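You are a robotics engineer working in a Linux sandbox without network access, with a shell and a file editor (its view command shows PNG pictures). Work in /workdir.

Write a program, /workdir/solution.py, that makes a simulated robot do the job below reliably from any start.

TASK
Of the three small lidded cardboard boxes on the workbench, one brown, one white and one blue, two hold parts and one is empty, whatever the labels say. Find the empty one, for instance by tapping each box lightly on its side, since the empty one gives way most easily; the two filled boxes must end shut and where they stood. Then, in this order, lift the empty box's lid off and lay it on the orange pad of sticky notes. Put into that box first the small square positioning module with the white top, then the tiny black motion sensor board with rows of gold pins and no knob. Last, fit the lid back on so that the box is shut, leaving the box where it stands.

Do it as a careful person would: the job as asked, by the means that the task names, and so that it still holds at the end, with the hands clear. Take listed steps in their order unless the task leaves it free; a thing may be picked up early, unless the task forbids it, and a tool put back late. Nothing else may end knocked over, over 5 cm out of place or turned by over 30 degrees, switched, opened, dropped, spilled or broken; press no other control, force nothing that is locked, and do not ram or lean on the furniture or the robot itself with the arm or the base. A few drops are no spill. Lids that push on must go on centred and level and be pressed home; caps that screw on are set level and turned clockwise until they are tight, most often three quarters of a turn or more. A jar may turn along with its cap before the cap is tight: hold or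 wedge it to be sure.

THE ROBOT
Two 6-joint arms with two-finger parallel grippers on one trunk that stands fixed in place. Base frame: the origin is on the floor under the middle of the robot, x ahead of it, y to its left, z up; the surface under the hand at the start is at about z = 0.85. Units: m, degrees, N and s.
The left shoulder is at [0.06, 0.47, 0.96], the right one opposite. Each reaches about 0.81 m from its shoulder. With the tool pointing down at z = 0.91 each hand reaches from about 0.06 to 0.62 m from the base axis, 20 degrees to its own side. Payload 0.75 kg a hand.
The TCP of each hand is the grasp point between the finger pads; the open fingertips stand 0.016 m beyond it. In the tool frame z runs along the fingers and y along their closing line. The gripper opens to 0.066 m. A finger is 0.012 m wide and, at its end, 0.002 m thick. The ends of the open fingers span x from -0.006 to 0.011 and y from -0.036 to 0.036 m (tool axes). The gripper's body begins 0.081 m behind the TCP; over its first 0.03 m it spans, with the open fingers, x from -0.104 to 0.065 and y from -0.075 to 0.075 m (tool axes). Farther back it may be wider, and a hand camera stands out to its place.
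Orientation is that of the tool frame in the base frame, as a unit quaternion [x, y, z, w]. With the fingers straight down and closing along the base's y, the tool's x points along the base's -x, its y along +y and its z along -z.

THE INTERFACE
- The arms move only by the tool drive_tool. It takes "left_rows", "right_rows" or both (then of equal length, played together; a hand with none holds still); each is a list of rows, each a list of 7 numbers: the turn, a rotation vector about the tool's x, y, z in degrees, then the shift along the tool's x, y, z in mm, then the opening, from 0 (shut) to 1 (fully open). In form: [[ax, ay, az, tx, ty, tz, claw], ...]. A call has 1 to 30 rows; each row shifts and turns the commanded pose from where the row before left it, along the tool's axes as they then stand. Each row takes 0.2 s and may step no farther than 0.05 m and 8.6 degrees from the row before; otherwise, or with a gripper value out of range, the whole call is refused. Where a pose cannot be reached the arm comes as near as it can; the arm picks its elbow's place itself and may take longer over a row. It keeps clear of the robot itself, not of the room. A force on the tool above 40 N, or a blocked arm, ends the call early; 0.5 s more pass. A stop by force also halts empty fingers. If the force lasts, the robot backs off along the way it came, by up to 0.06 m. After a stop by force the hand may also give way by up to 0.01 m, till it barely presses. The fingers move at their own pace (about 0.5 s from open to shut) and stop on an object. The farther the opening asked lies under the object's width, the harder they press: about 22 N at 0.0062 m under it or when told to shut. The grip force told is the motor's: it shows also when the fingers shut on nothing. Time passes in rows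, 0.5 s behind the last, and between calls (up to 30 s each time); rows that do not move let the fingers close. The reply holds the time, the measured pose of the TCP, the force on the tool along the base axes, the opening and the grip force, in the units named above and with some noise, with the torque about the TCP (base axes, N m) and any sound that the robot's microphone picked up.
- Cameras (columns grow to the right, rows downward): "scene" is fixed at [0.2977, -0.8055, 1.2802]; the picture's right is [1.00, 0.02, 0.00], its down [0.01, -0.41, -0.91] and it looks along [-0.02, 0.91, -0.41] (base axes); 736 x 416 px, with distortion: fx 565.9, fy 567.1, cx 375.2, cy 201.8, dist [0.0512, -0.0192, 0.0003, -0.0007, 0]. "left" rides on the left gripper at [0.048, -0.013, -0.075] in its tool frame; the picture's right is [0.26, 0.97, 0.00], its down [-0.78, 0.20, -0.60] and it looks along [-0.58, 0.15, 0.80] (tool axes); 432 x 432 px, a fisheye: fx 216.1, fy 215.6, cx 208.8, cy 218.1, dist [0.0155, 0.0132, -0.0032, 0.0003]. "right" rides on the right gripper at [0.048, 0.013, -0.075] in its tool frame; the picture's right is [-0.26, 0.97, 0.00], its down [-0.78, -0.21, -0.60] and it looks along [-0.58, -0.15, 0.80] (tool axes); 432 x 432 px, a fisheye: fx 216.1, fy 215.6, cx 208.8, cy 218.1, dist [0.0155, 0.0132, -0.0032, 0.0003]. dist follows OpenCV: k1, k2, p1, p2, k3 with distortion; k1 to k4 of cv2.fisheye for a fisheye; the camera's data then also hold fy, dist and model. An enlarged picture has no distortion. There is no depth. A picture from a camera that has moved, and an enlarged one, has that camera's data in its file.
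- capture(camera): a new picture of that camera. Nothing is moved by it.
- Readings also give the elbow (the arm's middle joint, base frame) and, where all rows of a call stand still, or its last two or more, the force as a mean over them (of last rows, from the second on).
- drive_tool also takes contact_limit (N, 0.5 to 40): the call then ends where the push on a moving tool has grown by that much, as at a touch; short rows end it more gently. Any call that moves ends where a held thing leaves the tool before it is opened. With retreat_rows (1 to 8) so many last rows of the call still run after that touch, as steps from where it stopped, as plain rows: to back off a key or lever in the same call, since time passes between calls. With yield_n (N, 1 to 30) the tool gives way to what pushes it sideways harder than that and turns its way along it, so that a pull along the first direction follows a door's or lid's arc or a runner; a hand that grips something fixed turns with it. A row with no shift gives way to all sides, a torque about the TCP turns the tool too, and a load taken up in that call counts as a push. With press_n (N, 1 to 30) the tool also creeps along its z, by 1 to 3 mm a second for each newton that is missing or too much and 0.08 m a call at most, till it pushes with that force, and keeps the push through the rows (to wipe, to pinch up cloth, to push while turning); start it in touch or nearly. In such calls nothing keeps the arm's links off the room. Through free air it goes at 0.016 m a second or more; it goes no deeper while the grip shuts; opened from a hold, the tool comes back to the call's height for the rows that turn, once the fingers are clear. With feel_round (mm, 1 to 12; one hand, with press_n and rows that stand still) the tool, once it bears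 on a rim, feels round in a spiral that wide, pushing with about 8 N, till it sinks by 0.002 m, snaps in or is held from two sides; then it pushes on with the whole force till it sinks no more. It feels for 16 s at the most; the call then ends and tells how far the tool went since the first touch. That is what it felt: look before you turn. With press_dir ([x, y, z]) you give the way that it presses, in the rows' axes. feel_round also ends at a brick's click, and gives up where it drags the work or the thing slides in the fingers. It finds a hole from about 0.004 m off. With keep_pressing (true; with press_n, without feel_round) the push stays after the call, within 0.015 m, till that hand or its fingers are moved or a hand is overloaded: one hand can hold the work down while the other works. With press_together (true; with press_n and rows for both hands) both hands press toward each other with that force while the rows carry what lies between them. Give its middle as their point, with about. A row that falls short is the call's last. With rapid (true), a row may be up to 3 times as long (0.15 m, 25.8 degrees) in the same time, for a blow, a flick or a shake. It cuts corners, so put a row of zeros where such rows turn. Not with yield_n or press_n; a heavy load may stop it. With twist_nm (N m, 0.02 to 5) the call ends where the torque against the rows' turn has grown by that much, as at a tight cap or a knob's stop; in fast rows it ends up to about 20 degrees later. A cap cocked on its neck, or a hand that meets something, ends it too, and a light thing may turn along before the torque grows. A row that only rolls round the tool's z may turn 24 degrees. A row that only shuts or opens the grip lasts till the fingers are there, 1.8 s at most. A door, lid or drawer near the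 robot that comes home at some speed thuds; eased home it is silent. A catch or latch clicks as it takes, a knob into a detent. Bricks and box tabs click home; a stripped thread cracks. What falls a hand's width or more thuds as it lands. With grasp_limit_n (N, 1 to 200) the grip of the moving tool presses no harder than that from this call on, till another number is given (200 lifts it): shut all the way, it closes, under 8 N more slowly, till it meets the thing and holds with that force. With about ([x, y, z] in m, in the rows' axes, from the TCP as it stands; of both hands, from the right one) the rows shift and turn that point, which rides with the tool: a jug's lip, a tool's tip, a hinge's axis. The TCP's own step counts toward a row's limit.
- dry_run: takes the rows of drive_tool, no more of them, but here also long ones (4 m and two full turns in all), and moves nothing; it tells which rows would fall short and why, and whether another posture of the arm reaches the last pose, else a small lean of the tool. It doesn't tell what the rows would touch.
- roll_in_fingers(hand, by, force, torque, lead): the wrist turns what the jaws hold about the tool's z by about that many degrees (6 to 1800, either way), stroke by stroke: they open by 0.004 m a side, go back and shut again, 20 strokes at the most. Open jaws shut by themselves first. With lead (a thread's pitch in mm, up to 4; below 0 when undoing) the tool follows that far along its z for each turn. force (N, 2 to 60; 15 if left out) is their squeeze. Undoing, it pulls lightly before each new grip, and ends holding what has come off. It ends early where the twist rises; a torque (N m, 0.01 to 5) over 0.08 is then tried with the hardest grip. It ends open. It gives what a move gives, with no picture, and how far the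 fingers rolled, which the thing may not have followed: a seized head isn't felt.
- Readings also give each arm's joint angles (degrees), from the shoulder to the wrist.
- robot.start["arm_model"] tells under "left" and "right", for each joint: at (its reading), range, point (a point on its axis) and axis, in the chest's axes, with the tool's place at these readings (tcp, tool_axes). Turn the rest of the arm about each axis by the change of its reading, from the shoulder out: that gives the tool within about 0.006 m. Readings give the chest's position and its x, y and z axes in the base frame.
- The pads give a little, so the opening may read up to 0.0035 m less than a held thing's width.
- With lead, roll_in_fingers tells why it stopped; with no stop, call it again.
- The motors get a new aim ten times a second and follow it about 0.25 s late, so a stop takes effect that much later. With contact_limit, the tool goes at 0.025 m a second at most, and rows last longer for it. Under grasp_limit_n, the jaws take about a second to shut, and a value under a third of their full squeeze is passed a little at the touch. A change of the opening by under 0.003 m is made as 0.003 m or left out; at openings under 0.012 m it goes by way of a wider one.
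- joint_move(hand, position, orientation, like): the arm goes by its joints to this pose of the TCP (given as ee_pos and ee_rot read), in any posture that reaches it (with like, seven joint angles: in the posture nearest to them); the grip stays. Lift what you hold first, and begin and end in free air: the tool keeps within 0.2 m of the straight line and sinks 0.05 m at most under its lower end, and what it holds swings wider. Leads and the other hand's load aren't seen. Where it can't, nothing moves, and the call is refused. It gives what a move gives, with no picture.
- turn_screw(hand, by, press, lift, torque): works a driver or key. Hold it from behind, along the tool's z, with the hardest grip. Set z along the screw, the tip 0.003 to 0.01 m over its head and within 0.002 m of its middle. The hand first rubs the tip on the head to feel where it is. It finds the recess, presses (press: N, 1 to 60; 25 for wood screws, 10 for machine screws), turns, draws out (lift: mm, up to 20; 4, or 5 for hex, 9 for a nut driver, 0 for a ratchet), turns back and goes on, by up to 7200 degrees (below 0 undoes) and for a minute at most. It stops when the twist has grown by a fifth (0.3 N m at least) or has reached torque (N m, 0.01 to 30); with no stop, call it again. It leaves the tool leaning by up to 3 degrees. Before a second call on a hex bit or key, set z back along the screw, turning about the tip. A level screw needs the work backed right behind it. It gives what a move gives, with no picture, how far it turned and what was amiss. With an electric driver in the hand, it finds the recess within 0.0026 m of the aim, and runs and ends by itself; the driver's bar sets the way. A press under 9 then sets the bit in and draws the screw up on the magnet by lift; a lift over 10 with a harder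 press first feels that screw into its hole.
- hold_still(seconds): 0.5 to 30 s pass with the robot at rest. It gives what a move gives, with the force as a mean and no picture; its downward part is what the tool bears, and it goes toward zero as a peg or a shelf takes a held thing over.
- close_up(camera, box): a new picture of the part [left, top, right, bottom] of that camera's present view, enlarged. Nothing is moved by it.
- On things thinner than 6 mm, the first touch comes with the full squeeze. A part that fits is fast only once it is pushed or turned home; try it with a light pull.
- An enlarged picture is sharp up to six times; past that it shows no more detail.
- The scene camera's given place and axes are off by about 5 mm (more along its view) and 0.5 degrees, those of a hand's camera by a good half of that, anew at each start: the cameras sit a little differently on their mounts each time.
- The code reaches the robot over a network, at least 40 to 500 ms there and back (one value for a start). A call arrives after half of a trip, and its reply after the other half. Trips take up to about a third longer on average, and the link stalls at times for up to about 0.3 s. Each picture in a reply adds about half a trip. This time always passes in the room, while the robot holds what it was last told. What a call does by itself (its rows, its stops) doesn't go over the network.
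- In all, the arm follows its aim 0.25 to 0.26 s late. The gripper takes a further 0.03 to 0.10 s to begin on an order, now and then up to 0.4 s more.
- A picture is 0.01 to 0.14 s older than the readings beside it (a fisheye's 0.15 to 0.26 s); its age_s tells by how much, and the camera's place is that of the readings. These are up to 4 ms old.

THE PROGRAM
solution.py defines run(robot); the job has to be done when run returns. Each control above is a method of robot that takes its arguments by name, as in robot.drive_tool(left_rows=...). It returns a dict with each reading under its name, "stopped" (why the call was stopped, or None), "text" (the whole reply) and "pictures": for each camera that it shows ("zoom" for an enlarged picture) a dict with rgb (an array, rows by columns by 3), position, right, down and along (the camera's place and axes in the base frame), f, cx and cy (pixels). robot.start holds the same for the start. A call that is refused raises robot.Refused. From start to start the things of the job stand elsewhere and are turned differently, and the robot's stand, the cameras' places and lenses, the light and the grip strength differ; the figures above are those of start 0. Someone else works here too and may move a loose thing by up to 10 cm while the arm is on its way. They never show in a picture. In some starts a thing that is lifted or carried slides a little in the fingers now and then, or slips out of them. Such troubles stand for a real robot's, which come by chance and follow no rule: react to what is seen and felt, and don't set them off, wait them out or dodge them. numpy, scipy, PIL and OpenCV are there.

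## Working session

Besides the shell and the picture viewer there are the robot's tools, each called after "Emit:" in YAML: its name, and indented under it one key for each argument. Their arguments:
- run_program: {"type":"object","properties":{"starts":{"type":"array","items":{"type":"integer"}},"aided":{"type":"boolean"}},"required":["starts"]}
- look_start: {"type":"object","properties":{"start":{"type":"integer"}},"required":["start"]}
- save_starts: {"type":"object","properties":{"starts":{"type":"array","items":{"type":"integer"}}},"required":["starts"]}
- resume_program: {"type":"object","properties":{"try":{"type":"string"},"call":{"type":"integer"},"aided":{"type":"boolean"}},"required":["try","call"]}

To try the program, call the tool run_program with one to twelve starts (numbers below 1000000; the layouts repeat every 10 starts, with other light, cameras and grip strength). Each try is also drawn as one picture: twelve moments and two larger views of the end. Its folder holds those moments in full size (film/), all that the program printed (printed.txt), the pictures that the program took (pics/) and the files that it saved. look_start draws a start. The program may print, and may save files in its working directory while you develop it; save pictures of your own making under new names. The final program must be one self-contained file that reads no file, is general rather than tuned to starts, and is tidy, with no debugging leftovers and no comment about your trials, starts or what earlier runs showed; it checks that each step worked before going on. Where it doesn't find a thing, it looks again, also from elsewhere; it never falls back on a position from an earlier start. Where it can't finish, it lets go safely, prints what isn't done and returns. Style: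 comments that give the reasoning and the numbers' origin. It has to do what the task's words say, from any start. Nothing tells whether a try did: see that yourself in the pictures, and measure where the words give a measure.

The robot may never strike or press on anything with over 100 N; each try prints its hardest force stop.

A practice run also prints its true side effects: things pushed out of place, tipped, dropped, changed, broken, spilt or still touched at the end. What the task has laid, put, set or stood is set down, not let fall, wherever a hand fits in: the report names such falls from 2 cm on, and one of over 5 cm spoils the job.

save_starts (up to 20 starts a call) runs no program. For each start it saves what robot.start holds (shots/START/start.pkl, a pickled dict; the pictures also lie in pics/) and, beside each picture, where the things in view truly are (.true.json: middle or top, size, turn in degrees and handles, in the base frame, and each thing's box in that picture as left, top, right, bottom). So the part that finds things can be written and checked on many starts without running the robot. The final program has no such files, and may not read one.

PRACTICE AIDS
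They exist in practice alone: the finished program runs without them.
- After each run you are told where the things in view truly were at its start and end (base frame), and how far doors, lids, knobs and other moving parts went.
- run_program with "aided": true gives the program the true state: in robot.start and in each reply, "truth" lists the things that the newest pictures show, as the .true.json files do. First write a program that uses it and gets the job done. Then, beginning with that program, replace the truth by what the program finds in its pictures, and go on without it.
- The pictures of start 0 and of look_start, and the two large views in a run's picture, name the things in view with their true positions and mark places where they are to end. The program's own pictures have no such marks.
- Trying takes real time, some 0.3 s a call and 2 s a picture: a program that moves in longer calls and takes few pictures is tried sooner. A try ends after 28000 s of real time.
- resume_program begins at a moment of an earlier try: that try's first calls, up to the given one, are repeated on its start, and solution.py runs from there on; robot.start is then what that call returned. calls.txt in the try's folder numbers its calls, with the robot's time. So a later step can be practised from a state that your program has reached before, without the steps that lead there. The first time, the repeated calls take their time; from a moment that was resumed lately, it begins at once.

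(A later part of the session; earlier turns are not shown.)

```bash
cd /workdir/dev && cat p5_job.py
```

```text
# ---------------------------------------------------------------- the job

TRIES = 12          # for each step
ROOM = 1.5 * MM     # the least that the fingers keep from other things
FAR = 100           # the cost, in degrees of lean, of a place out of reach, which takes a stop on the way


class Job:
    def __init__(self, robot):
        self.arms = [Arm(robot, side) for side in ("left", "right")]
        self.boxes = [Box(colour) for colour in ("white", "blue", "brown")]
        self.pad = Pad("pad of sticky notes", BENCH + PAD[2])
        self.parts = [Module("positioning module"), Sensor("motion sensor board")]
        self.loose = [box.lid for box in self.boxes] + [self.pad] + self.parts
        self.arm = self.arms[1]                 # the one at work; it is parked before the other moves
        self.held, self.grip = None, None       # what it holds, and that thing's pose in the hand
        self.origin = None                      # where that thing was taken from

    # -- getting about

    def travel(self, target):
        """Goes over everything on the bench to the target. An empty hand goes higher and faster."""
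        here = self.arm.pose
        height = CARRY + (0 if self.held else min(0.03, apart(here.p, target.p) / 3))
        way = [pose.level_with(height) for pose in (here, target) if pose.p[2] < height]
        self.arm.move(*way, target, step=20 * MM if self.held else 35 * MM)

    def park(self):
        self.travel(self.arm.corrected(self.arm.home))
        self.arm.command(self.arm.home)

    def use(self, arm):
        if arm is not self.arm:
            self.park()
            self.arm = arm
            arm.command(arm.home)

    # -- finding

    def stations(self, near):
        """Places to search from, the nearest first; then further rows of them that look other ways."""
        for x, ys, heading in ((0.375, (0.08, 0.25, 0.42), 180), (0.4, (0.02, 0.17, 0.34, 0.51), 90), (0.5, (0.1, 0.27, 0.44), 90)):
            poses = [(arm, hand([x, y * arm.sign, 1.04], heading * arm.sign * DEG)) for arm in self.arms for y in ys]
            for arm, pose in sorted(poses, key=lambda entry: apart(entry[1].p, near)):
                yield arm, arm.leaning(pose)

    def close_view(self, thing, points, margin):
        """An enlarged picture of where a thing is thought to be. A box hides a part behind it."""
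        view = self.arm.close_view(points, margin)
        for box in (box for box in self.boxes if box.pose and thing in self.parts):
            crossing = box.pose.inverse()(onto_height(view.pose.p, points.mean(0), box.pose.p[2]))
            if (abs(crossing) > LID / 2)[:2].any():
                view.hide(box.pose(corners(BOX)))
        return view

    def note(self, thing, pose):
        """Takes note of where a thing was seen, if it was. One that lies level keeps the arm's frame true."""
        if pose:
            thing.place(self.arm.set_level(pose, thing.rest) if thing.rest else pose)
        log("  note", thing.name, pose, self.arm.side, "level", turn_vector(self.arm.level)[:2] / DEG, "rise", self.arm.rise / MM)
        return pose is not None

    def scan(self, things):
        """Looks for the things from where the hand is, and yields those that it finds."""
        wide, close = self.arm.wide_view(), {}
        keep("wide", wide)
        for thing in things:
            radius = (30 if thing.upset and thing in self.parts else 15) * MM
            for point in thing.guesses(wide):
                if tuple(point) not in close:
                    around = point + corners(0.85 * np.hypot(*thing.size[:2]))
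                    close[tuple(point)] = self.close_view(thing, around, radius)
                    keep("scan " + thing.name, close[tuple(point)], point=point)
                view = close[tuple(point)]
                pose = thing.see(view, Pose(point), radius)
                # The arm's frame may have been corrected since the picture was taken.
                if self.note(thing, pose and self.arm.pose @ self.arm.camera @ view.pose.inverse() @ pose):
                    yield thing
                    break

    def find(self, *things):
        """Searches for those of the things whose place is not known."""
        known = [thing.pose.p for thing in things if thing.lost and thing.pose]
        for arm, pose in self.stations(known[0] if known else np.array([0.35, 0.0])):
            lost = [thing for thing in things if thing.lost]
            if lost and arm.ready:
                self.use(arm)
                self.travel(pose)
                list(self.scan(lost))
        if any(thing.lost for thing in things):
            raise Trouble("not found: " + ", ".join(thing.name for thing in things if thing.lost))

    def sight(self, thing, slack):
        """Measures a thing from where the hand is. Returns the view if it is within the slack of where
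        it was expected; if not, what was planned no longer holds."""
        expected = thing.pose
        view = self.close_view(thing, expected(block(thing.size)), slack)
        keep("look " + thing.name, view, expected=expected)
        if not self.note(thing, thing.see(view, expected, slack)):
            thing.lost = True
            list(self.scan([thing]))
        elif apart(thing.pose.p, expected.p) < slack and abs((expected.inverse() @ thing.pose).yaw) < 20 * DEG:
            view.pose = self.arm.pose @ self.arm.camera
            return view
        return None

    def look(self, thing, slack):
        view = self.sight(thing, slack)
        if not view:
            raise Trouble(f"the {thing.name} is not where it was expected")
        return view

    def look_again(self, thing, pose, slack):
        """Moves on with the hand turned alike, and measures anew the thing that was just measured.
        If that lies level, the two sights give the hand's roll."""
        before = thing.pose, self.arm.pose
        self.arm.move(pose)
        self.look(thing, slack)
        log("  again", thing.name, before[0].inverse() @ thing.pose)
        if thing.rest:
            thing.place(self.arm.set_roll(thing.pose, *before))
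            log("roll", self.arm.side, self.arm.roll / DEG)

    def prepare(self):
        """Calibrates each arm: its camera on its fingers, and its frame on a lid or the pad."""
        for arm in (arm for arm in self.arms if not arm.ready):
            self.use(arm)
            calibrated = arm.calibrate_camera()
            log("calibrated", arm.side, calibrated, (arm.camera.p + PINCH - arm.mount.p) / MM)
            for pose in (pose for owner, pose in self.stations([0.35, 0.0]) if owner is arm and not arm.ready):
                self.travel(pose)
                calibrated = calibrated or arm.calibrate_camera()
                mark = calibrated and next(self.scan([thing for thing in self.loose if thing.rest]), None)
                if mark:
                    self.align(mark)

    def align(self, mark):
        """Looks at a level thing from either side of it, with the hand turned alike."""
        arm = self.arm
        middle = arm.leaning(hand(mark.pose.p + 0.07 * UP, arm.sign * np.pi / 2) @ Pose([-0.025, 0, 0]), 30 * MM)
        self.travel(middle @ Pose([0, -0.03, 0]))
        self.look(mark, 30 * MM)
        self.look_again(mark, middle @ Pose([0, 0.03, 0]), 20 * MM)
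        arm.ready = True

    # -- planning

    def clearance(self, thing, points):
        """How far the points stay from the other things; below 0 within them. Height counts fivefold,
        since the fingertips pass only 1.5 mm over what a lid lies on."""
        others = [other for other in self.loose + self.boxes if other is not thing and other.pose and not other.lost]
        return min(np.c_[abs(local[:, :2]) - other.size[:2] / 2, 5 * local[:, 2]].max(1).min()
                   for other in others for local in [other.pose.inverse()(points)])

    def is_free(self, thing, place):
        """Whether there is room for the thing and the fingers at a place. The bench is known to be there
        between the things that were seen on it, and is taken to go on for 10 cm to either side."""
        seen = np.array([other.pose.p[:2] for other in self.loose + self.boxes if other.pose])
        return (all(seen.min(0) - [0, 0.1] <= place.p[:2]) and all(place.p[:2] <= seen.max(0) + [0.01, 0.1])
                and self.clearance(thing, footprint(place, thing.size)) > 8 * MM
                and self.clearance(thing, footprint(place, np.array([0.03, thing.width + 0.04, 0]))) > 8 * MM)

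    def vantage(self, thing, target, arm, pose, spare=0.0):
        """Where the hand looks at a target from before it takes a pose there, or None if that or the pose
        is out of reach. What it holds may slip out, so it keeps behind the foremost thing on the bench."""
        front = min(other.pose.p[0] for other in self.loose + self.boxes if other.pose) - 10 * MM
        return next((place for place in thing.lookouts(arm, pose, target)
                     if place.p[0] > front and arm.reaches(pose, spare=spare) and arm.reaches(place, spare=spare - 10 * MM)), None)

    def spot(self, thing, target, arm, grip, start, spare=0.0):
        """The best pose for a hand that comes from the start to put a thing on or into a target, after its cost."""
        options = [(cost + 0.05 * np.linalg.norm(start.to(pose)[3:]) / DEG, pose) for cost, pose in thing.spots(arm, grip, target)
                   if self.vantage(thing, target, arm, pose, spare)]
        return min(options, key=lambda option: option[0], default=(FAR, None))

    def plan(self, thing, targets):
        """The arm and the grasp, in the thing's axes, that take it to the targets with the least lean
        and with room for the fingers. A hand leans only about its closing line, so both fingers stay as deep."""
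        options, slope = [], abs(thing.pose.R[2, 1])
        for arm in (arm for arm in self.arms if arm.ready):
            for heading in thing.headings:
                for lean in np.arange(-25, 36, 2.5) * DEG:
                    grasp = hand(thing.pinch + UP * (4 * MM * abs(np.sin(lean)) + 0.6 * thing.gap * slope), heading, lean)
                    pose = thing.pose @ grasp
                    if arm.reaches(pose.raised(LOOK), spare=10 * MM) and self.vantage(thing, thing, arm, pose, 10 * MM):
                        room = self.clearance(thing, pose(fingers(thing.width + 2 * thing.gap)))
                        cost = pose.tilt / DEG + 5 * max(0, 8 - room / MM) + FAR * (room < ROOM)
                        cost += sum(self.spot(thing, target, arm, grasp.inverse(), pose, 10 * MM)[0] for target in targets)
                        options.append((cost + 2 * (arm is not self.arm) + 20 * apart(pose.p, arm.shoulder), arm, grasp, room))
        if not options:
            raise Trouble(f"the {thing.name} is out of reach")
        cost, arm, grasp, room = min(options, key=lambda option: option[0])
        log("plan", thing.name, cost, arm.side, thing.pose @ grasp, room / MM)
        # Sloping sideways by over 16 degrees, it has the lower finger meet the bench.
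        if (room < ROOM or slope > np.sin(16 * DEG)) and self.push_clear(thing):
            raise Trouble(f"the fingers had no room at the {thing.name}, so it was pushed clear")
        if room < -3 * MM:
            raise Trouble(f"there is no way to get at the {thing.name}")
        return arm, grasp

    def pushes(self, thing):
        """The ways to push a thing to a free place: their cost, the arm, and its first and last pose."""
        body = thing.pose(block(thing.size))
        here = flat(thing.pose.p, thing.pose.yaw, max(BENCH, body[:, 2].min() - 2 * MM) + 3 * MM)
        tight = min(self.clearance(thing, footprint(here, thing.size)), 2 * MM) - 4 * MM
        for heading in here.yaw + np.arange(24) * 15 * DEG:
            way, across = turn(UP * heading).T[:2]
            for length in np.arange(10, 131, 10) * MM:
                place = Pose(here.p + way * length, here.R)
                free = self.is_free(thing, place)
                if free or self.clearance(thing, footprint(place, thing.size)) < tight:
                    break
            behind = ((body - here.p) @ way).min() - 3 * MM
            for arm, aside, spin in product(self.arms, np.array([0, -0.3, 0.3]) * thing.width, (-np.pi / 2, np.pi / 2)):
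                if free and arm.ready:
                    poses = [arm.leaning(hand(here.p + way * (behind + along) + across * aside, heading + spin), 10 * MM)
                             for along in np.linspace(-8 * MM, length, 6)]
                    room = min(self.clearance(thing, pose(fingers(0))) for pose in poses)
                    if arm.reaches(*poses) and room > -1.5 * MM:      # the fingers' slanting sides may graze a rim
                        cost = length / MM + 3 * abs(aside) / MM + poses[0].tilt / DEG + 10 * max(0, 5 - room / MM)
                        yield cost + 15 * abs(np.sin(2 * (heading - here.yaw))), arm, poses[0], poses[-1]

    # -- handling

    def take(self, thing, *targets):
        """Picks a thing up so that it can be brought to any of the targets."""
        self.find(thing, *targets)
        arm, grasp = self.plan(thing, targets)
        self.use(arm)
        self.travel(self.vantage(thing, thing, arm, thing.pose @ grasp))
        arm.grip(thing.width + 2 * thing.gap)
        self.look(thing, 20 * MM)
        self.look_again(thing, (thing.pose @ grasp).raised(LOOK), 8 * MM)
        arm.settle((thing.pose @ grasp).raised(HOVER), 2 * MM)
        thing.rest = None
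        arm.settle(thing.pose @ grasp, early=3 * MM * (thing in self.parts))     # the fingertips may meet the bench
        arm.grip(0, thing.squeeze)
        log("gripped", thing.name, arm.width / MM, arm.pose.inverse() @ thing.pose)
        if abs(arm.width - thing.width) > thing.play:
            arm.grip(thing.width + 2 * thing.gap)
            raise Trouble(f"the fingers did not get hold of the {thing.name}")
        self.held, self.grip, self.origin = thing, arm.pose.inverse() @ thing.pose, thing.pose
        self.grip.p[1] = 0      # the fingers centre it
        arm.move(arm.pose.raised(10 * MM), step=4 * MM, touching=True)
        arm.move(arm.pose.level_with(max(CARRY, arm.pose.p[2])))
        self.regard()

    def push_clear(self, thing):
        """Pushes a thing away from what it lies against or leans on, with the tips of the shut fingers.
        Returns whether there was a way to."""
        _, arm, first, last = min(self.pushes(thing), key=lambda push: push[0], default=(None,) * 4)
        if arm is None:
            return False
        log("push", thing.name, arm.side, first, last)
        self.use(arm)
        before = thing.pose
        self.travel(first.level_with(CARRY + 15 * MM))
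        self.sight(thing, 20 * MM)
        arm.grip(0, thing.squeeze)
        first, last = (Pose(pose.p + (thing.pose.p - before.p) * [1, 1, 0], pose.R) for pose in (first, last))
        arm.settle(first.raised(20 * MM), 2 * MM)
        arm.settle(first, 1.5 * MM)
        thing.pose, thing.rest, thing.lost = Pose(thing.pose.p + last.p - first.p, thing.pose.R), None, True
        arm.move(last, step=5 * MM, touching=True)
        arm.move(Pose(last.p + 5 * MM * unit(first.p - last.p), last.R), touching=True)
        return True

    def regard(self):
        """Measures how the held thing sits in the fingers, where it may slide."""
        thing, arm = self.held, self.arm
        expected, arm.load = arm.pose @ self.grip, None
        view = arm.close_view(expected(block(thing.size)), 8 * MM)
        keep("held " + thing.name, view, expected=expected)
        pose = thing.see(view, expected, 8 * MM, leniency=0.15)      # nothing else can be there
        log("regard", thing.name, pose and expected.inverse() @ pose.spun_toward(expected, thing.period))
        if thing in self.parts:     # the fingers hide so much of it that only its direction is sure
            point = pose.p if pose else expected.p
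            height = expected.p[2] + np.clip(point[2] - expected.p[2], -3 * MM, MM)
            pose = Pose(onto_height(view.pose.p, point, height), expected.R)
        if not pose:
            raise Trouble(f"the {thing.name} does not sit right in the fingers")
        self.grip = arm.pose.inverse() @ pose.spun_toward(expected)
        arm.load = self.grip(block(thing.size))

    def aim(self, target):
        """The hand's pose that puts the held thing on or into the target."""
        pose = self.spot(self.held, target, self.arm, self.grip, self.arm.pose)[1]
        if pose is None:
            self.put_aside(target.pose.p)
            raise Trouble(f"the {target.name} is too far to get to in one go")
        return pose

    def bring(self, target):
        """Carries the held thing up to the target, and measures both there. Returns the view of the target."""
        for _ in range(3):
            self.travel(self.vantage(self.held, target, self.arm, self.aim(target)))
            self.regard()
            view = self.sight(target, 20 * MM)
            if view:
                return view
            if target.lost:
                break
        raise Trouble(f"the {target.name} is not where it was expected")

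    def release(self, gap):
        """Opens the fingers by the gap and draws them up."""
        thing, arm = self.held, self.arm
        thing.pose, self.held, arm.load = arm.pose @ self.grip, None, None
        arm.grip(arm.width + gap)
        arm.move(arm.pose.raised(LOOK), step=8 * MM, touching=True)
        arm.grip(FULL_OPENING)

    def set_down(self, pose):
        self.travel(pose.raised(8 * MM))
        self.arm.settle(pose.raised(8 * MM), 2 * MM)
        self.arm.move(pose.raised(-MM), step=3 * MM, touching=True)
        self.release(10 * MM)

    def put_aside(self, near):
        """Sets the held thing down on the free piece of bench that is nearest to a point."""
        thing, arm = self.held, self.arm
        shifts = [(x, y, 0) for x in np.arange(-0.2, 0.2, 0.01) for y in np.arange(-0.4, 0.4, 0.01)]
        for shift in sorted(shifts, key=np.linalg.norm):
            place = flat(near + shift, (arm.pose @ self.grip).yaw, BENCH + thing.size[2])
            if self.is_free(thing, place) and arm.reaches((place @ self.grip.inverse()).raised(LOOK), spare=10 * MM):
                return self.set_down(place @ self.grip.inverse())
        raise Trouble(f"there is no room to set the {thing.name} down")

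    def recover(self):
        """After a trouble: puts back what is still held, gives up for lost what has slipped out, and parks."""
        thing, arm = self.held, self.arm
        arm.move(arm.pose.level_with(max(CARRY, arm.pose.p[2])), step=8 * MM, touching=True)
        arm.command(arm.aim)
        if thing:
            arm.grip(0, thing.squeeze)
            if arm.width > 4 * MM:
                self.set_down(self.origin @ self.grip.inverse())
            else:
                thing.pose, thing.lost, self.held, arm.load = arm.pose @ self.grip, True, None, None
        arm.grip(FULL_OPENING)
        self.park()

    def check_lid(self, lid, target):
        """Looks whether the lid that was just let go lies level on the target. One that rides on a
        box's rim has a corner 6.5 mm too high, and is 5 degrees off unless it rides on all of it."""
        self.look(lid, 12 * MM)
        seat = target.pose.raised(target.lid_rise)
        off = abs(lid.pose(corners(LID))[:, 2] - seat.p[2]).max()
        log("check", lid.name, seat.spun_toward(lid.pose, target.period).inverse() @ lid.pose, off / MM)
        if lid.pose.tilt > 2.8 * DEG or off > 4.5 * MM or apart(lid.pose.p, seat.p) > 12 * MM:
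            raise Trouble(f"the {lid.name} does not sit right on the {target.name}")
        lid.rest = SHUT_TOP if target is lid.box else target.rest + target.lid_rise
        self.note(lid, lid.pose)

    def fit_lid(self, box):
        """The lid has half a millimetre of play, less than the arm's aim. So it goes on like a shoe
        box's: tipped, one corner hooked over the box's corner, drawn against it and lowered level."""
        arm = self.arm
        # From 4 cm short of its place, the lid still leaves half of the box in view.
        self.look_again(box, (self.aim(box) @ Pose([-0.04, 0, 0])).level_with(arm.pose.p[2]), 10 * MM)
        self.regard()
        rim = box.pose.spun_toward(self.aim(box) @ self.grip)
        corner = np.r_[np.sign(rim.inverse()(arm.shoulder)[:2]), 0]     # the nearest: tipping then saves reach
        axis = unit(np.cross(UP, corner * BOX[[1, 0, 2]]))              # the diagonal across that corner

        # A failed try may have shifted the box, though by under 3 cm; this one then slides it back.
        if not box.stood or apart(box.stood.p, rim.p) > 30 * MM:
            box.stood = rim
        box.pose = box.stood.spun_toward(rim)

        def at(beyond, depth, tilt, rim=rim):
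            """The lid's low corner so many mm beyond the box's on both sides and under its rim."""
            pivot = Pose(corner * (BOX / 2 + beyond * MM) - UP * depth * MM, turn(axis * tilt * DEG))
            return rim @ pivot @ Pose(UP * LID[2] - corner * BOX / 2) @ self.grip.inverse()

        # Under 1 mm deep the corner does not hook; from 6 mm the lid rests on the rim and drags the box
        # along. It truly goes about a millimetre deeper than reckoned; further tries vary the depth.
        depth = (2.2, 1.2, 3.2)[box.fittings % 3]
        box.fittings += 1
        arm.move(at(6, -15, 13), step=15 * MM)
        arm.settle(at(6, -5, 13), 2 * MM)
        arm.settle(at(6, depth, 13))
        arm.settle(at(1, depth, 13))
        # From here on it is drawn without a step back, and too far, so that it stays in touch while it
        # is lowered. The light box slides along, and is taken back.
        arm.move(at(-3, depth, 13), touching=True)
        arm.move(*[at(-3 - 7 * k, depth + 2 * k ** 3, 13 * (1 - k)) for k in np.arange(1, 7) / 6], touching=True)
        arm.move(at(1, 5.5, 0, box.pose), step=4 * MM, touching=True)
        arm.move(at(1, 9, 0, box.pose), step=4 * MM, touching=True)     # 2.5 mm past home, to press it on
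        self.release(14 * MM)
        self.check_lid(box.lid, box)

    # -- the steps

    def survey(self):
        for arm in self.arms:
            arm.command(arm.home)
        self.prepare()
        self.find(*self.loose)

    def open_if_empty(self, box):
        """Lifts the lid and looks into the box. An empty box's lid goes on the pad, any other back on."""
        self.take(box.lid, *{None: (box, self.pad), True: (self.pad,), False: (box,)}[box.empty])
        if not box.empty:
            # Shadows on bare card make up to 5 % of detail, a few parts 25 % or more.
            box.empty = bool(box.contents(self.bring(box))[0][0] < 0.14)
            print(f"The {box.name} is {'empty' if box.empty else 'filled'}.")
        if box.empty:
            self.bring(self.pad)
            self.set_down(self.aim(self.pad))
            self.check_lid(box.lid, self.pad)
        else:
            self.fit_lid(box)

    def has_come_in(self, box):
        """Looks whether there is more in the box than before."""
        self.find(box)
        poses = [(arm, box.lookout(arm, hand(box.pose.p, box.pose.yaw + spin)))
                 for arm in self.arms if arm.ready for spin in (0, np.pi)]
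        arm, pose = min(poses, key=lambda entry: entry[1].tilt + 0.3 * abs(entry[0].angles(entry[1])[2]) + 0.2 * (entry[0] is not self.arm))
        self.use(arm)
        self.travel(pose)
        filling, end = box.contents(self.look(box, 20 * MM))
        # Each part adds 10 % or more of detail; the sensor, if it fell upside down, as much of darkness.
        if all(filling < box.filling + [0.06, 0.09]):
            return False
        box.filling, box.taken_end = filling, end
        return True

    def put_in(self, part, box):
        if part.lost and self.has_come_in(box):
            return
        self.take(part, box)
        self.bring(box)
        pose = self.aim(box)
        log("in box", box.pose.inverse() @ pose @ self.grip, box.pose.inverse() @ pose)
        self.travel(pose.level_with(CARRY))
        self.arm.settle(pose.level_with(box.pose.p[2] + 12 * MM), 1.5 * MM)
        # It may come to rest on the other part, if that lies amiss, but not on the rim.
        if abs(self.arm.move(pose, step=10 * MM, touching=True)[2]) > 8 * MM:
            raise Trouble(f"the {part.name} does not go into the {box.name}")
        self.release(RELEASE)
        part.lost = True
        if not self.has_come_in(box):
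            raise Trouble(f"the {part.name} is not in the {box.name}")

    def shut(self, box):
        self.take(box.lid, box)
        self.bring(box)
        self.fit_lid(box)

    def attempt(self, step, *things):
        """Does a step. Each one begins by finding what it needs, so after a trouble it can begin anew."""
        for count in range(TRIES):
            try:
                log("STEP", step.__name__, *[thing.name for thing in things], self.arm.reply["clock"])
                if count:
                    self.recover()
                return step(*things)
            except Trouble as trouble:
                print(f"Trouble: {trouble}.")
                log("TROUBLE", trouble)
                for thing in things:
                    thing.upset = True
        raise Trouble(f"no success in {TRIES} tries")


def run(robot):
    job = Job(robot)
    to_do = ["find the empty box and lay its lid on the pad", "put the positioning module in",
             "put the motion sensor board in", "fit the lid back on"]
    try:
        job.attempt(job.survey)
        for box in job.boxes:
            job.attempt(job.open_if_empty, box)
            if box.empty:
                break
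        else:
            raise Trouble("none of the boxes looks empty")
        to_do.pop(0)
        for part in job.parts:
            job.attempt(job.put_in, part, box)
            to_do.pop(0)
        job.attempt(job.shut, box)
        print(f"Done: both parts are in the {box.name}, and it is shut.")
    except (Trouble, robot.Refused) as trouble:
        print(f"Giving up ({trouble}). Not done: {'; '.join(to_do)}.")
    try:
        job.recover()
    except (Trouble, robot.Refused) as trouble:
        print(f"The {job.arm.side} hand could not be cleared: {trouble}.")
```

```bash
cd /workdir/dev && cat L.sh && cat ../runs/038_start7/log.txt | grep -v '^  force' | grep -v '^  fit' | cut -c1-200 | head -90; cat ../runs/038_start7/printed.txt | head -20
```

```text
grep -v -e '^    ' -e '  view' -e '  force' -e guesses -e 'note.*None' -e '^J ' /workdir/runs/$1*/log.txt | grep -v -E "${2:-NOTHING}" | cut -c1-170
STEP survey 0.00
  miss [ 1.2 -0.5 -0.1] 0
calibrated left True [-1.3 -0.6  3.1]
  miss [-1.5 -0.9  3.5] 0
  view 1 wide
  guesses white lid [0.92, 0.91, 0.75, 0.68]
  view 2 scan white lid
    fit white lid <[394.6 248.6 860.8] yaw -1.2 tilt [-1.3 -2.5]> 0.63
    fit white lid <[391.3 237.7 876.9] yaw 88.6 tilt [-2.  -1.5]> 1.00
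  note white lid <[391.3 237.7 876.9] yaw 88.6 tilt [-2.  -1.5]> left level [-2.5  0.1] rise 0.41
  miss [-0.4 -0.   0.8] 0
  view 3 look white lid
    fit white lid <[383.  233.4 874.3] yaw 87.3 tilt [0.5 0.6]> 1.00
  note white lid <[383.  233.4 874.3] yaw 87.3 tilt [0.5 0.6]> left level [-1.7  0.2] rise -1.48
  miss [ 0.9  1.4 -0.5] 0
  view 4 look white lid
    fit white lid <[383.7 236.8 872.6] yaw 87.4 tilt [ 0. -1.]> 0.99
  note white lid <[383.7 236.8 872.6] yaw 87.4 tilt [ 0. -1.]> left level [-2.5 -0.4] rise -0.49
  again white lid <[ 0.9 -0.   0. ] yaw 0.1 tilt [0. 0.]>
roll left -0.87
  miss [-1.7  1.5 -1.1] 0
calibrated right True [ 2.8  1.1 -4.6]
  waiting [ 0.   0.1 -0.4] 0.00
  miss [-0.1  2.2 -4.2] 0
  view 5 wide
  guesses white lid [0.56, 0.54, 0.53, 0.53]
  guesses blue lid [0.56, 0.54, 0.53, 0.53]
  guesses brown lid [0.56, 0.54, 0.53, 0.53]
  guesses pad of sticky notes [0.52, 0.49, 0.47, 0.46]
  miss [-2.7 -0.4  3. ] 0
  view 6 wide
  guesses white lid [0.56, 0.53, 0.52, 0.51]
  guesses blue lid [0.56, 0.53, 0.52, 0.51]
  guesses brown lid [0.56, 0.53, 0.52, 0.51]
  guesses pad of sticky notes [0.52, 0.47, 0.46, 0.45]
  miss [ 3.   0.7 -1.7] 0
  view 7 wide
  guesses white lid [0.74, 0.63, 0.6, 0.58]
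  view 8 scan white lid
    fit white lid <[ 528.4 -395.4  868.7] yaw -0.8 tilt [ 1.7 -2.7]> 0.34
    fit white lid <[ 526.8 -393.5  867.3] yaw 87.8 tilt [-7.3  4.1]> 0.68
    fit white lid <[ 526.8 -393.5  867.3] yaw 87.8 tilt [-7.2  4.1]> 0.68
    fit white lid <[ 526.8 -393.5  867.3] yaw 87.8 tilt [-7.3  4.1]> 0.68
    fit white lid <[ 526.8 -393.5  867.3] yaw 87.8 tilt [-7.3  4.1]> 0.68
    fit white lid <[ 526.8 -393.5  867.3] yaw 87.8 tilt [-7.2  4.1]> 0.68
    fit white lid <[ 526.8 -393.5  867.3] yaw 87.8 tilt [-7.2  4.1]> 0.68
    fit white lid <[ 526.8 -393.5  867.3] yaw 87.8 tilt [-7.2  4.1]> 0.68
    fit white lid <[ 526.7 -393.5  867.4] yaw 87.8 tilt [-7.2  4.1]> 0.69
    fit white lid <[ 526.8 -393.5  867.3] yaw 87.8 tilt [-7.2  4.1]> 0.68
    fit white lid <[ 526.8 -393.5  867.3] yaw 87.8 tilt [-7.3  4.1]> 0.69
    fit white lid <[ 526.7 -393.5  867.4] yaw 87.8 tilt [-7.1  4.1]> 0.68
    fit white lid <[ 526.8 -393.5  867.4] yaw 87.8 tilt [-7.2  4.1]> 0.67
    fit white lid <[ 526.7 -393.5  867.5] yaw 87.8 tilt [-7.2  4.1]> 0.66
    fit white lid <[ 526.8 -393.5  867.4] yaw 87.8 tilt [-7.3  4.1]> 0.68
    fit white lid <[ 526.8 -393.5  867.4] yaw 87.8 tilt [-7.2  4.1]> 0.67
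  note white lid None right level [0. 0.] rise 0.00
  guesses blue lid [0.74, 0.63, 0.6, 0.58]
    fit blue lid <[ 530.4 -395.3  865.6] yaw -0.9 tilt [4.  4.4]> 0.26
    fit blue lid <[ 527.5 -393.6  867. ] yaw 87.9 tilt [-7.2  3. ]> 0.36
    fit blue lid <[ 527.5 -393.6  866.9] yaw 87.9 tilt [-7.2  3. ]> 0.36
    fit blue lid <[ 513.5 -397.8  886.8] yaw 89.7 tilt [ 0.  -1.1]> 0.42
    fit blue lid <[ 527.6 -393.6  866.9] yaw 87.9 tilt [-7.3  2.9]> 0.36
    fit blue lid <[ 527.6 -393.6  866.9] yaw 87.9 tilt [-7.2  3. ]> 0.36
    fit blue lid <[ 527.5 -393.6  867. ] yaw 88.0 tilt [-7.1  2.9]> 0.37
    fit blue lid <[ 527.5 -393.6  867. ] yaw 88.0 tilt [-7.1  2.9]> 0.37
    fit blue lid <[ 513.2 -397.7  887.3] yaw 90.0 tilt [1.5 0.1]> 0.36
    fit blue lid <[ 527.5 -393.6  867. ] yaw 88.0 tilt [-7.1  2.9]> 0.37
    fit blue lid <[ 527.5 -393.6  867. ] yaw 88.0 tilt [-7.2  2.9]> 0.36
    fit blue lid <[ 527.6 -393.6  866.9] yaw 87.9 tilt [-7.2  2.9]> 0.37
    fit blue lid <[ 527.4 -393.6  867.1] yaw 88.0 tilt [-7.  3.]> 0.36
    fit blue lid <[ 513.5 -397.8  886.9] yaw 89.7 tilt [ 0.4 -0.9]> 0.40
    fit blue lid <[ 527.6 -393.6  866.9] yaw 88.0 tilt [-7.1  3. ]> 0.36
    fit blue lid <[ 527.5 -393.6  867. ] yaw 87.9 tilt [-7.2  3. ]> 0.36
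  note blue lid None right level [0. 0.] rise 0.00
  guesses brown lid [0.74, 0.63, 0.6, 0.58]
    fit brown lid <[ 530.4 -395.3  865.6] yaw -0.9 tilt [4.  4.4]> 0.26
    fit brown lid <[ 527.5 -393.6  867. ] yaw 87.9 tilt [-7.2  3. ]> 0.36
    fit brown lid <[ 527.5 -393.6  866.9] yaw 87.9 tilt [-7.2  3. ]> 0.36
    fit brown lid <[ 513.5 -397.8  886.8] yaw 89.7 tilt [ 0.  -1.1]> 0.42
    fit brown lid <[ 527.6 -393.6  866.9] yaw 87.9 tilt [-7.3  2.9]> 0.36
    fit brown lid <[ 527.6 -393.6  866.9] yaw 87.9 tilt [-7.2  3. ]> 0.36
    fit brown lid <[ 527.5 -393.6  867. ] yaw 88.0 tilt [-7.1  2.9]> 0.37
    fit brown lid <[ 527.5 -393.6  867. ] yaw 88.0 tilt [-7.1  2.9]> 0.37
    fit brown lid <[ 513.2 -397.7  887.3] yaw 90.0 tilt [1.5 0.1]> 0.36
    fit brown lid <[ 527.5 -393.6  867. ] yaw 88.0 tilt [-7.1  2.9]> 0.37
    fit brown lid <[ 527.5 -393.6  867. ] yaw 88.0 tilt [-7.2  2.9]> 0.36
    fit brown lid <[ 527.6 -393.6  866.9] yaw 87.9 tilt [-7.2  2.9]> 0.37
    fit brown lid <[ 527.4 -393.6  867.1] yaw 88.0 tilt [-7.  3.]> 0.36
    fit brown lid <[ 513.5 -397.8  886.9] yaw 89.7 tilt [ 0.4 -0.9]> 0.40
    fit brown lid <[ 527.6 -393.6  866.9] yaw 88.0 tilt [-7.1  3. ]> 0.36
Trouble: the white lid is out of reach.
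Trouble: the white lid is out of reach.
Trouble: the white lid is out of reach.
Trouble: the white lid is out of reach.
Trouble: the white lid is out of reach.
Trouble: the white lid is out of reach.
Trouble: the white lid is out of reach.
Trouble: the white lid is out of reach.
Trouble: the white lid is out of reach.
Trouble: the white lid is out of reach.
Trouble: the white lid is out of reach.
Trouble: the white lid is out of reach.
Giving up (no success in 12 tries). Not done: find the empty box and lay its lid on the pad; put the positioning module in; put the motion sensor board in; fit the lid back on.
```

```bash
cd /workdir/dev && cat p3_arm.py
```

```text
# ---------------------------------------------------------------- the arms

FULL_OPENING = 66 * MM
PINCH = np.array([2.8, 0, 16]) * MM     # midway between the ends of the fingertips, in the tool frame
WRIST = np.array([0, 0, -0.2])          # where the wrist's axes meet, from the arm's model
REACH = 0.58                            # of the wrist from the shoulder; at 0.606 the elbow is straight,
                                        # and near that its friction reads as a force that stops the arm
MOUNT = Pose(np.array([48.2, 12.8, -74.8]) * MM,        # the right camera; the left one is its mirror image
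             np.array([[-0.2560, 0.9667, 0.0], [-0.7759, -0.2056, -0.5964], [-0.5766, -0.1525, 0.8027]]).T)


def finger(width, side, length):
    """Corners of a finger from the pinch: four at its 10 by 2 mm end, four `length` behind them."""
    end = np.array([[5, -0.1, 0], [-4.9, -0.1, 0], [-4.9, 2, 0], [5, 2, 0]]) * MM + [0, width / 2, 0]
    taper = np.array([[0.203, 0.096, -1], [-0.351, 0.096, -1], [-0.351, 0.426, -1], [0.203, 0.426, -1]])
    return np.r_[end, end + taper * length] * [1, side, 1]


def fingers(width):
    """Points along the edges of both fingers, up to over a box's height."""
    return np.concatenate([finger(width, side, length * MM) for side in (-1, 1) for length in range(5, 31, 5)])


class Arm:
    """One arm with its camera. All its poses are those of the pinch, in a frame that is kept level
    and at the right height by what the camera sees, since the readings are degrees off."""

    JOINTS = [0, 1, 3, 4, 5, 6]         # the readings' third joint does not exist on this arm

    def __init__(self, robot, side):
        self.robot, self.side, self.sign = robot, side, 1 if side == "left" else -1
        model, chest = robot.start["arm_model"][side], np.array(robot.start["chest position"])
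        self.model_angles = np.radians(model["at"])[self.JOINTS]
        self.model_points = np.array(model["point"])[self.JOINTS] + chest
        self.model_axes = unit(np.array(model["axis"])[self.JOINTS])
        self.model_tcp = np.array(model["tcp"]) + chest
        self.shoulder = self.model_points[1]
        mirror = np.diag([1, -self.sign, 1])
        self.mount = Pose(mirror @ MOUNT.p, Rotation.from_matrix(mirror @ MOUNT.R * [-self.sign, 1, 1]).as_matrix())
        self.camera = Pose(-PINCH) @ self.mount
        self.lens = robot.start["pictures"][side]
        self.level, self.roll, self.rise = np.eye(3), 0.0, 0.0
        self.learnt = np.zeros((2, 6))
        self.opening, self.load, self.ready = 1.0, None, False
        self.take(robot.start)
        self.aim, self.home = None, hand([0.28, 0.45 * self.sign, 1.07], np.pi)

    def take(self, reply):
        self.reply = reply
        self.read = Pose(reply[self.side + "_ee_pos"], Rotation.from_quat(reply[self.side + "_ee_rot"]).as_matrix())
        self.joints = np.radians(reply[self.side + "_joint angles"])[self.JOINTS]
        self.width = reply[self.side + "_grip_width"]

    def plane(self, point):
        """Axes that turn with the first joint, as do the errors of the joints after it."""
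        return turn(UP * np.arctan2(*(point - self.shoulder)[1::-1]))

    def corrected(self, read):
        plane = self.plane(read.p)
        return Pose(read.p + UP * self.rise, plane @ self.level @ plane.T @ read.R).spun(self.roll) @ Pose(PINCH)

    def as_read(self, pose):
        tool = (pose @ Pose(-PINCH)).spun(-self.roll)
        plane = self.plane(tool.p)
        return Pose(tool.p - UP * self.rise, plane @ self.level.T @ plane.T @ tool.R)

    @property
    def pose(self):
        return self.corrected(self.read)

    # -- reach

    def stretch(self, read):
        return np.linalg.norm(read(WRIST) - self.shoulder)

    def angles(self, read):
        """The tool's swing from upright (in the axes of its heading), that heading and the last
        joint's roll. The heading counts on from 'away from the shoulder', which the roll cannot pass."""
        axis = np.cross(read.R[:, 2], UP)
        swing = axis / np.sinc(np.arcsin(min(1.0, np.linalg.norm(axis))) / np.pi)
        away = np.arctan2(*(read(WRIST) - self.shoulder)[1::-1])
        roll = (Pose(R=turn(-swing) @ read.R).yaw - away) % (2 * np.pi) - np.pi
        heading = away + np.pi + roll
        return swing @ turn(UP * heading), heading, roll

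    def reaches(self, *poses, spare=0.0):
        return all(0.2 + spare < self.stretch(read) < REACH - spare and abs(self.angles(read)[2]) < 160 * DEG
                   for read in map(self.as_read, poses))

    def leaning(self, pose, spare=0.0):
        """The pose, tipped toward the shoulder as far as needed to be in reach."""
        axis = unit(np.cross(UP, self.shoulder - pose.p))
        for angle in np.arange(0, 41, 2) * DEG:
            tipped = pose.moved(np.r_[0, 0, 0, axis * angle])
            if self.stretch(self.as_read(tipped)) < REACH - spare:
                break
        return tipped

    # -- moving

    def jacobian(self, joints):
        chain, points, axes = Pose(), [], []
        for point, axis, angle in zip(self.model_points, self.model_axes, joints - self.model_angles):
            points.append(chain(point))
            axes.append(chain.R @ axis)
            chain = chain @ Pose(point, turn(axis * angle)) @ Pose(-point)
        return np.c_[np.cross(axes, chain(self.model_tcp) - points), axes].T

    def lag(self, read):
        """How far each joint trails its command: by its sag under the arm's weight, and by its friction
        in the way it turns. Both grow as the arm stretches out; what is typical is refined on the way."""
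        out = apart(read(WRIST), self.shoulder) - 0.45
        return self.learnt + DEG * np.array([[0, -1.27 - 3.1 * out, -0.3, 0, 0, 0],
                                             [0.16, 1.05 + 1.3 * out, 0.36, 0.22, 0.07, 0.17]])

    def between(self, first, last, step):
        """Readings on the straight way, each at most `step` and 7 degrees on from the one before."""
        (swing, heading, _), (last_swing, last_heading, _) = self.angles(first), self.angles(last)
        angle = np.linalg.norm(last_swing - swing) + abs(last_heading - heading)
        count = int(max(1, np.ceil(np.linalg.norm(last.p - first.p) / step), np.ceil(angle / (7 * DEG))))
        stages = (np.linspace(a, b, count + 1)[1:] for a, b in ((first.p, last.p), (swing, last_swing), (heading, last_heading)))
        return [Pose(p, turn(UP * h) @ turn(s) @ hand(p, 0).R) for p, s, h in zip(*stages)]

    def send(self, aims, **options):
        """Drives through commanded poses, a row for each. Returns why it was stopped, if it was."""
        for k in range(0, len(aims), 30):
            rows = []
            for aim in aims[k:k + 30]:
                step = self.aim.inverse() @ aim
                rows.append(np.r_[turn_vector(step.R) / DEG, step.p / MM, self.opening].tolist())
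                self.aim = aim
            self.take(self.robot.drive_tool(**{self.side + "_rows": rows}, **options))
            log("  force", np.linalg.norm(self.reply[self.side + "_ft_force"]), self.stretch(self.read) / MM)
            if self.reply["stopped"]:
                self.aim = self.read
                raise Trouble(f"the {self.side} arm was stopped: {self.reply['stopped']}")

    def wait(self):
        """Waits till arm and fingers are at rest. Both may go on for millimetres after a call, and a
        picture is a quarter of a second older than the readings."""
        for _ in range(8):
            read, width = self.read, self.width
            self.send([self.aim])
            if np.linalg.norm(self.read.p - read.p) < 0.4 * MM and abs(self.width - width) < 0.6 * MM:
                break
            log("  waiting", (self.read.p - read.p) / MM, (self.width - width) / MM)

    def command(self, aim):
        """Goes to a pose in free air. Unlike the rows, this names the commanded pose outright, so that
        it is known exactly from then on; after a stop it is known only to about a centimetre."""
        self.take(self.robot.joint_move(hand=self.side, like=self.reply[self.side + "_joint angles"], position=aim.p.tolist(),
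                                        orientation=Rotation.from_matrix(aim.R).as_quat().tolist()))
        self.aim = aim

    def move(self, *targets, step=25 * MM, touching=False):
        """Moves through the targets on straight lines.

        A joint's lag is up to a centimetre at the tool. So each joint's command leads by its lag,
        and is eased back to the middle of its friction at the end, lest the joint creep on."""
        way, farthest = [self.read], max(REACH, self.stretch(self.read))
        for target in targets:
            way += self.between(way[-1], self.as_read(target), step)
            farthest = max(farthest, self.stretch(way[-1]))
        way[1:-1] = [self.as_read(self.leaning(self.corrected(read), REACH - farthest - 2 * MM)) for read in way[1:-1]]
        joints, run, aims = self.joints, np.zeros(6), [self.aim]
        for here, there in zip(way, way[1:]):
            change = np.linalg.solve(self.jacobian(joints), here.to(there))
            joints = joints + change
            run = np.where(run * change > 0, run, 0) + change       # since the joint last turned back
            turning = np.sign(run) * (abs(run) > np.array([0.02, 0.03, 0.03, 0.15, 0.15, 0.2]) * DEG)   # 0.3 mm at the tool
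            sag, friction = self.lag(there)
            for goal in (here, there) if here is way[0] else (there,):
                aims += self.between(aims[-1], goal.moved(self.jacobian(joints) @ (sag + turning * friction)), 0.045)
        pushed = aims[-1]
        self.send(aims[1:] + [pushed] * 5 + self.between(pushed, way[-1].moved(self.jacobian(joints) @ sag), 0.045))
        self.wait()
        log("  miss", self.read.to(way[-1])[:3] / MM, int(touching))
        if not touching:
            trailing = np.linalg.solve(self.jacobian(self.joints), self.read.to(pushed))
            surprise = np.clip(trailing - sag - turning * friction, -0.5 * DEG, 0.5 * DEG)
            self.learnt = np.clip(self.learnt + surprise * [0.3 * abs(turning), 0.2 * turning], -0.5 * DEG, 0.5 * DEG)
        return self.read.to(way[-1])

    def settle(self, target, tolerance=1.2 * MM, early=0.0):
        """Moves to the target and corrects what is left, as long as that is over the tolerance. In the
        end it is content to have come to rest `early`, so much above it."""
        for tries_left in range(5)[::-1]:
            miss = self.move(target, step=10 * MM)
            off = max(np.hypot(*miss[:2]), miss[2], -miss[2] - early * (tries_left < 3))
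            if off < tolerance and np.linalg.norm(miss[3:]) < 1.5 * DEG:
                return
            if off > tolerance + (3 + 1.5 * tries_left) * MM:       # more than friction: something is in the way
                raise Trouble(f"the {self.side} hand stays {off / MM:.0f} mm off its aim")

    def grip(self, width, force=200):
        self.opening = min(1.0, width / FULL_OPENING)
        self.send([self.aim] * 3, grasp_limit_n=force)
        self.wait()

    # -- seeing

    def view(self, picture):
        view = View(picture, self.pose @ self.camera)
        view.read = self.read
        for side in (-1, 1):
            view.hide(self.pose(finger(self.width, side, 0.05)))
        if self.load is not None:
            view.hide(self.pose(self.load))
        return view

    def wide_view(self):
        return self.view(self.robot.capture(camera=self.side)["pictures"][self.side])

    def close_view(self, points, margin):
        """An enlarged picture that holds the points with a margin. The enlargement covers the
        asked box after undistortion, so that box is solved for."""
        q = (self.pose @ self.camera).inverse()(points)
        depth = np.maximum(q[:, 2:], 0.02)
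        wanted = np.r_[((q[:, :2] - margin) / depth).min(0), ((q[:, :2] + margin) / depth).max(0)]
        lens = View(self.lens, Pose())
        matrix = np.r_[np.c_[np.diag(lens.f), lens.c], [[0, 0, 1]]]

        def window(box):
            border = np.stack(np.meshgrid(np.linspace(box[0], box[2], 3), np.linspace(box[1], box[3], 3)), -1)
            rays = cv2.fisheye.undistortPoints(border.reshape(-1, 1, 2), matrix, lens.dist)[:, 0]
            return np.r_[rays.min(0), rays.max(0)]

        middle = lens.project(np.r_[(wanted[:2] + wanted[2:]) / 2, 1])
        box = least_squares(lambda b: window(b) - wanted, np.r_[middle - 10, middle + 10]).x
        limit = np.array(lens.hidden.shape[::-1])
        low = np.clip(np.rint(box[:2]), 0, limit - 8)
        box = [int(b) for b in np.r_[low, np.clip(np.rint(box[2:]), low + 8, limit)]]
        return self.view(self.robot.close_up(camera=self.side, box=box)["pictures"]["zoom"])

    def calibrate_camera(self):
        """Finds where the camera sits on the hand, to millimetres unknown, from how it sees the
        ends of the open fingers against the bright bench. Returns whether it did."""
        views, edges, rays = [], [], []
        shifts = np.stack(np.meshgrid(*[np.arange(-150, 151, 3)] * 2), -1).reshape(-1, 1, 2)
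        for side in (-1, 1):
            view = self.close_view(self.pose(finger(self.width, side, 12 * MM)), 9 * MM)
            view.pose, view.hidden[:] = self.camera, 0
            outline = finger(self.width, side, 15 * MM)[[[7, 3], [0, 1], [1, 5]]]
            # First the shift in the picture that makes the outline dark inside and bright outside.
            uv = view.project(np.linspace(outline[:, 0], outline[:, 1], 22, axis=1)[:, 1:-1])
            outward = unit(np.gradient(uv, axis=1))[..., ::-1] * [-side, side]
            grey = np.log(cv2.GaussianBlur(view.rgb.mean(2), (0, 0), 2) + 20)
            outside, inside = (view.sample(shifts + (uv + k * outward).reshape(-1, 2), grey) for k in (6, -6))
            shift = shifts[np.minimum(outside - inside, 0.7).mean(1).argmax(), 0]
            tip = outline[1].mean(0)
            ray = view.pose.R @ unit(np.r_[(view.project(tip) + shift - view.c) / view.f, 1])
            views.append(view)
            edges.extend(outline[:, None])
            rays.append((np.eye(3) - np.outer(ray, ray), tip))
        # The camera is where the lines of sight to the two tips meet; the edges then refine that.
        eye = np.linalg.solve(sum(across for across, _ in rays), sum(across @ tip for across, tip in rays))
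        fingers, quality = fit_outline(views, lambda *_: edges, Pose(self.camera.p - eye), (5 * MM, 0.1 * DEG, 0.1 * DEG), 1.5 * MM)
        if quality < 0.7 or np.linalg.norm(fingers.p) > 15 * MM:
            return False
        self.camera = fingers.inverse() @ self.camera
        return True

    def set_level(self, top, height):
        """Corrects the frame by a face that is known to be level and at this height, as it was just
        fitted. Returns the face's pose in the corrected frame."""
        seen = self.pose.inverse() @ top
        self.level = turn(np.cross(top.R[:, 2], UP) @ self.plane(self.read.p)) @ self.level
        top = self.pose @ seen
        self.rise += height - top.p[2]
        return flat(top.p, top.yaw, height)

    def set_roll(self, top, top_before, hand_before):
        """Corrects the hand's roll by a level face that was just seen from two places: with a false
        roll, it seems to have moved across the line between them. Returns the face's pose."""
        seen = self.pose.inverse() @ top
        lever = ((top_before.p - hand_before.p) - (top.p - self.pose.p)) * [1, 1, 0]
        self.roll += np.cross(lever, top_before.p - top.p)[2] / (lever @ lever)
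        return self.set_level(self.pose @ seen, top.p[2])
```

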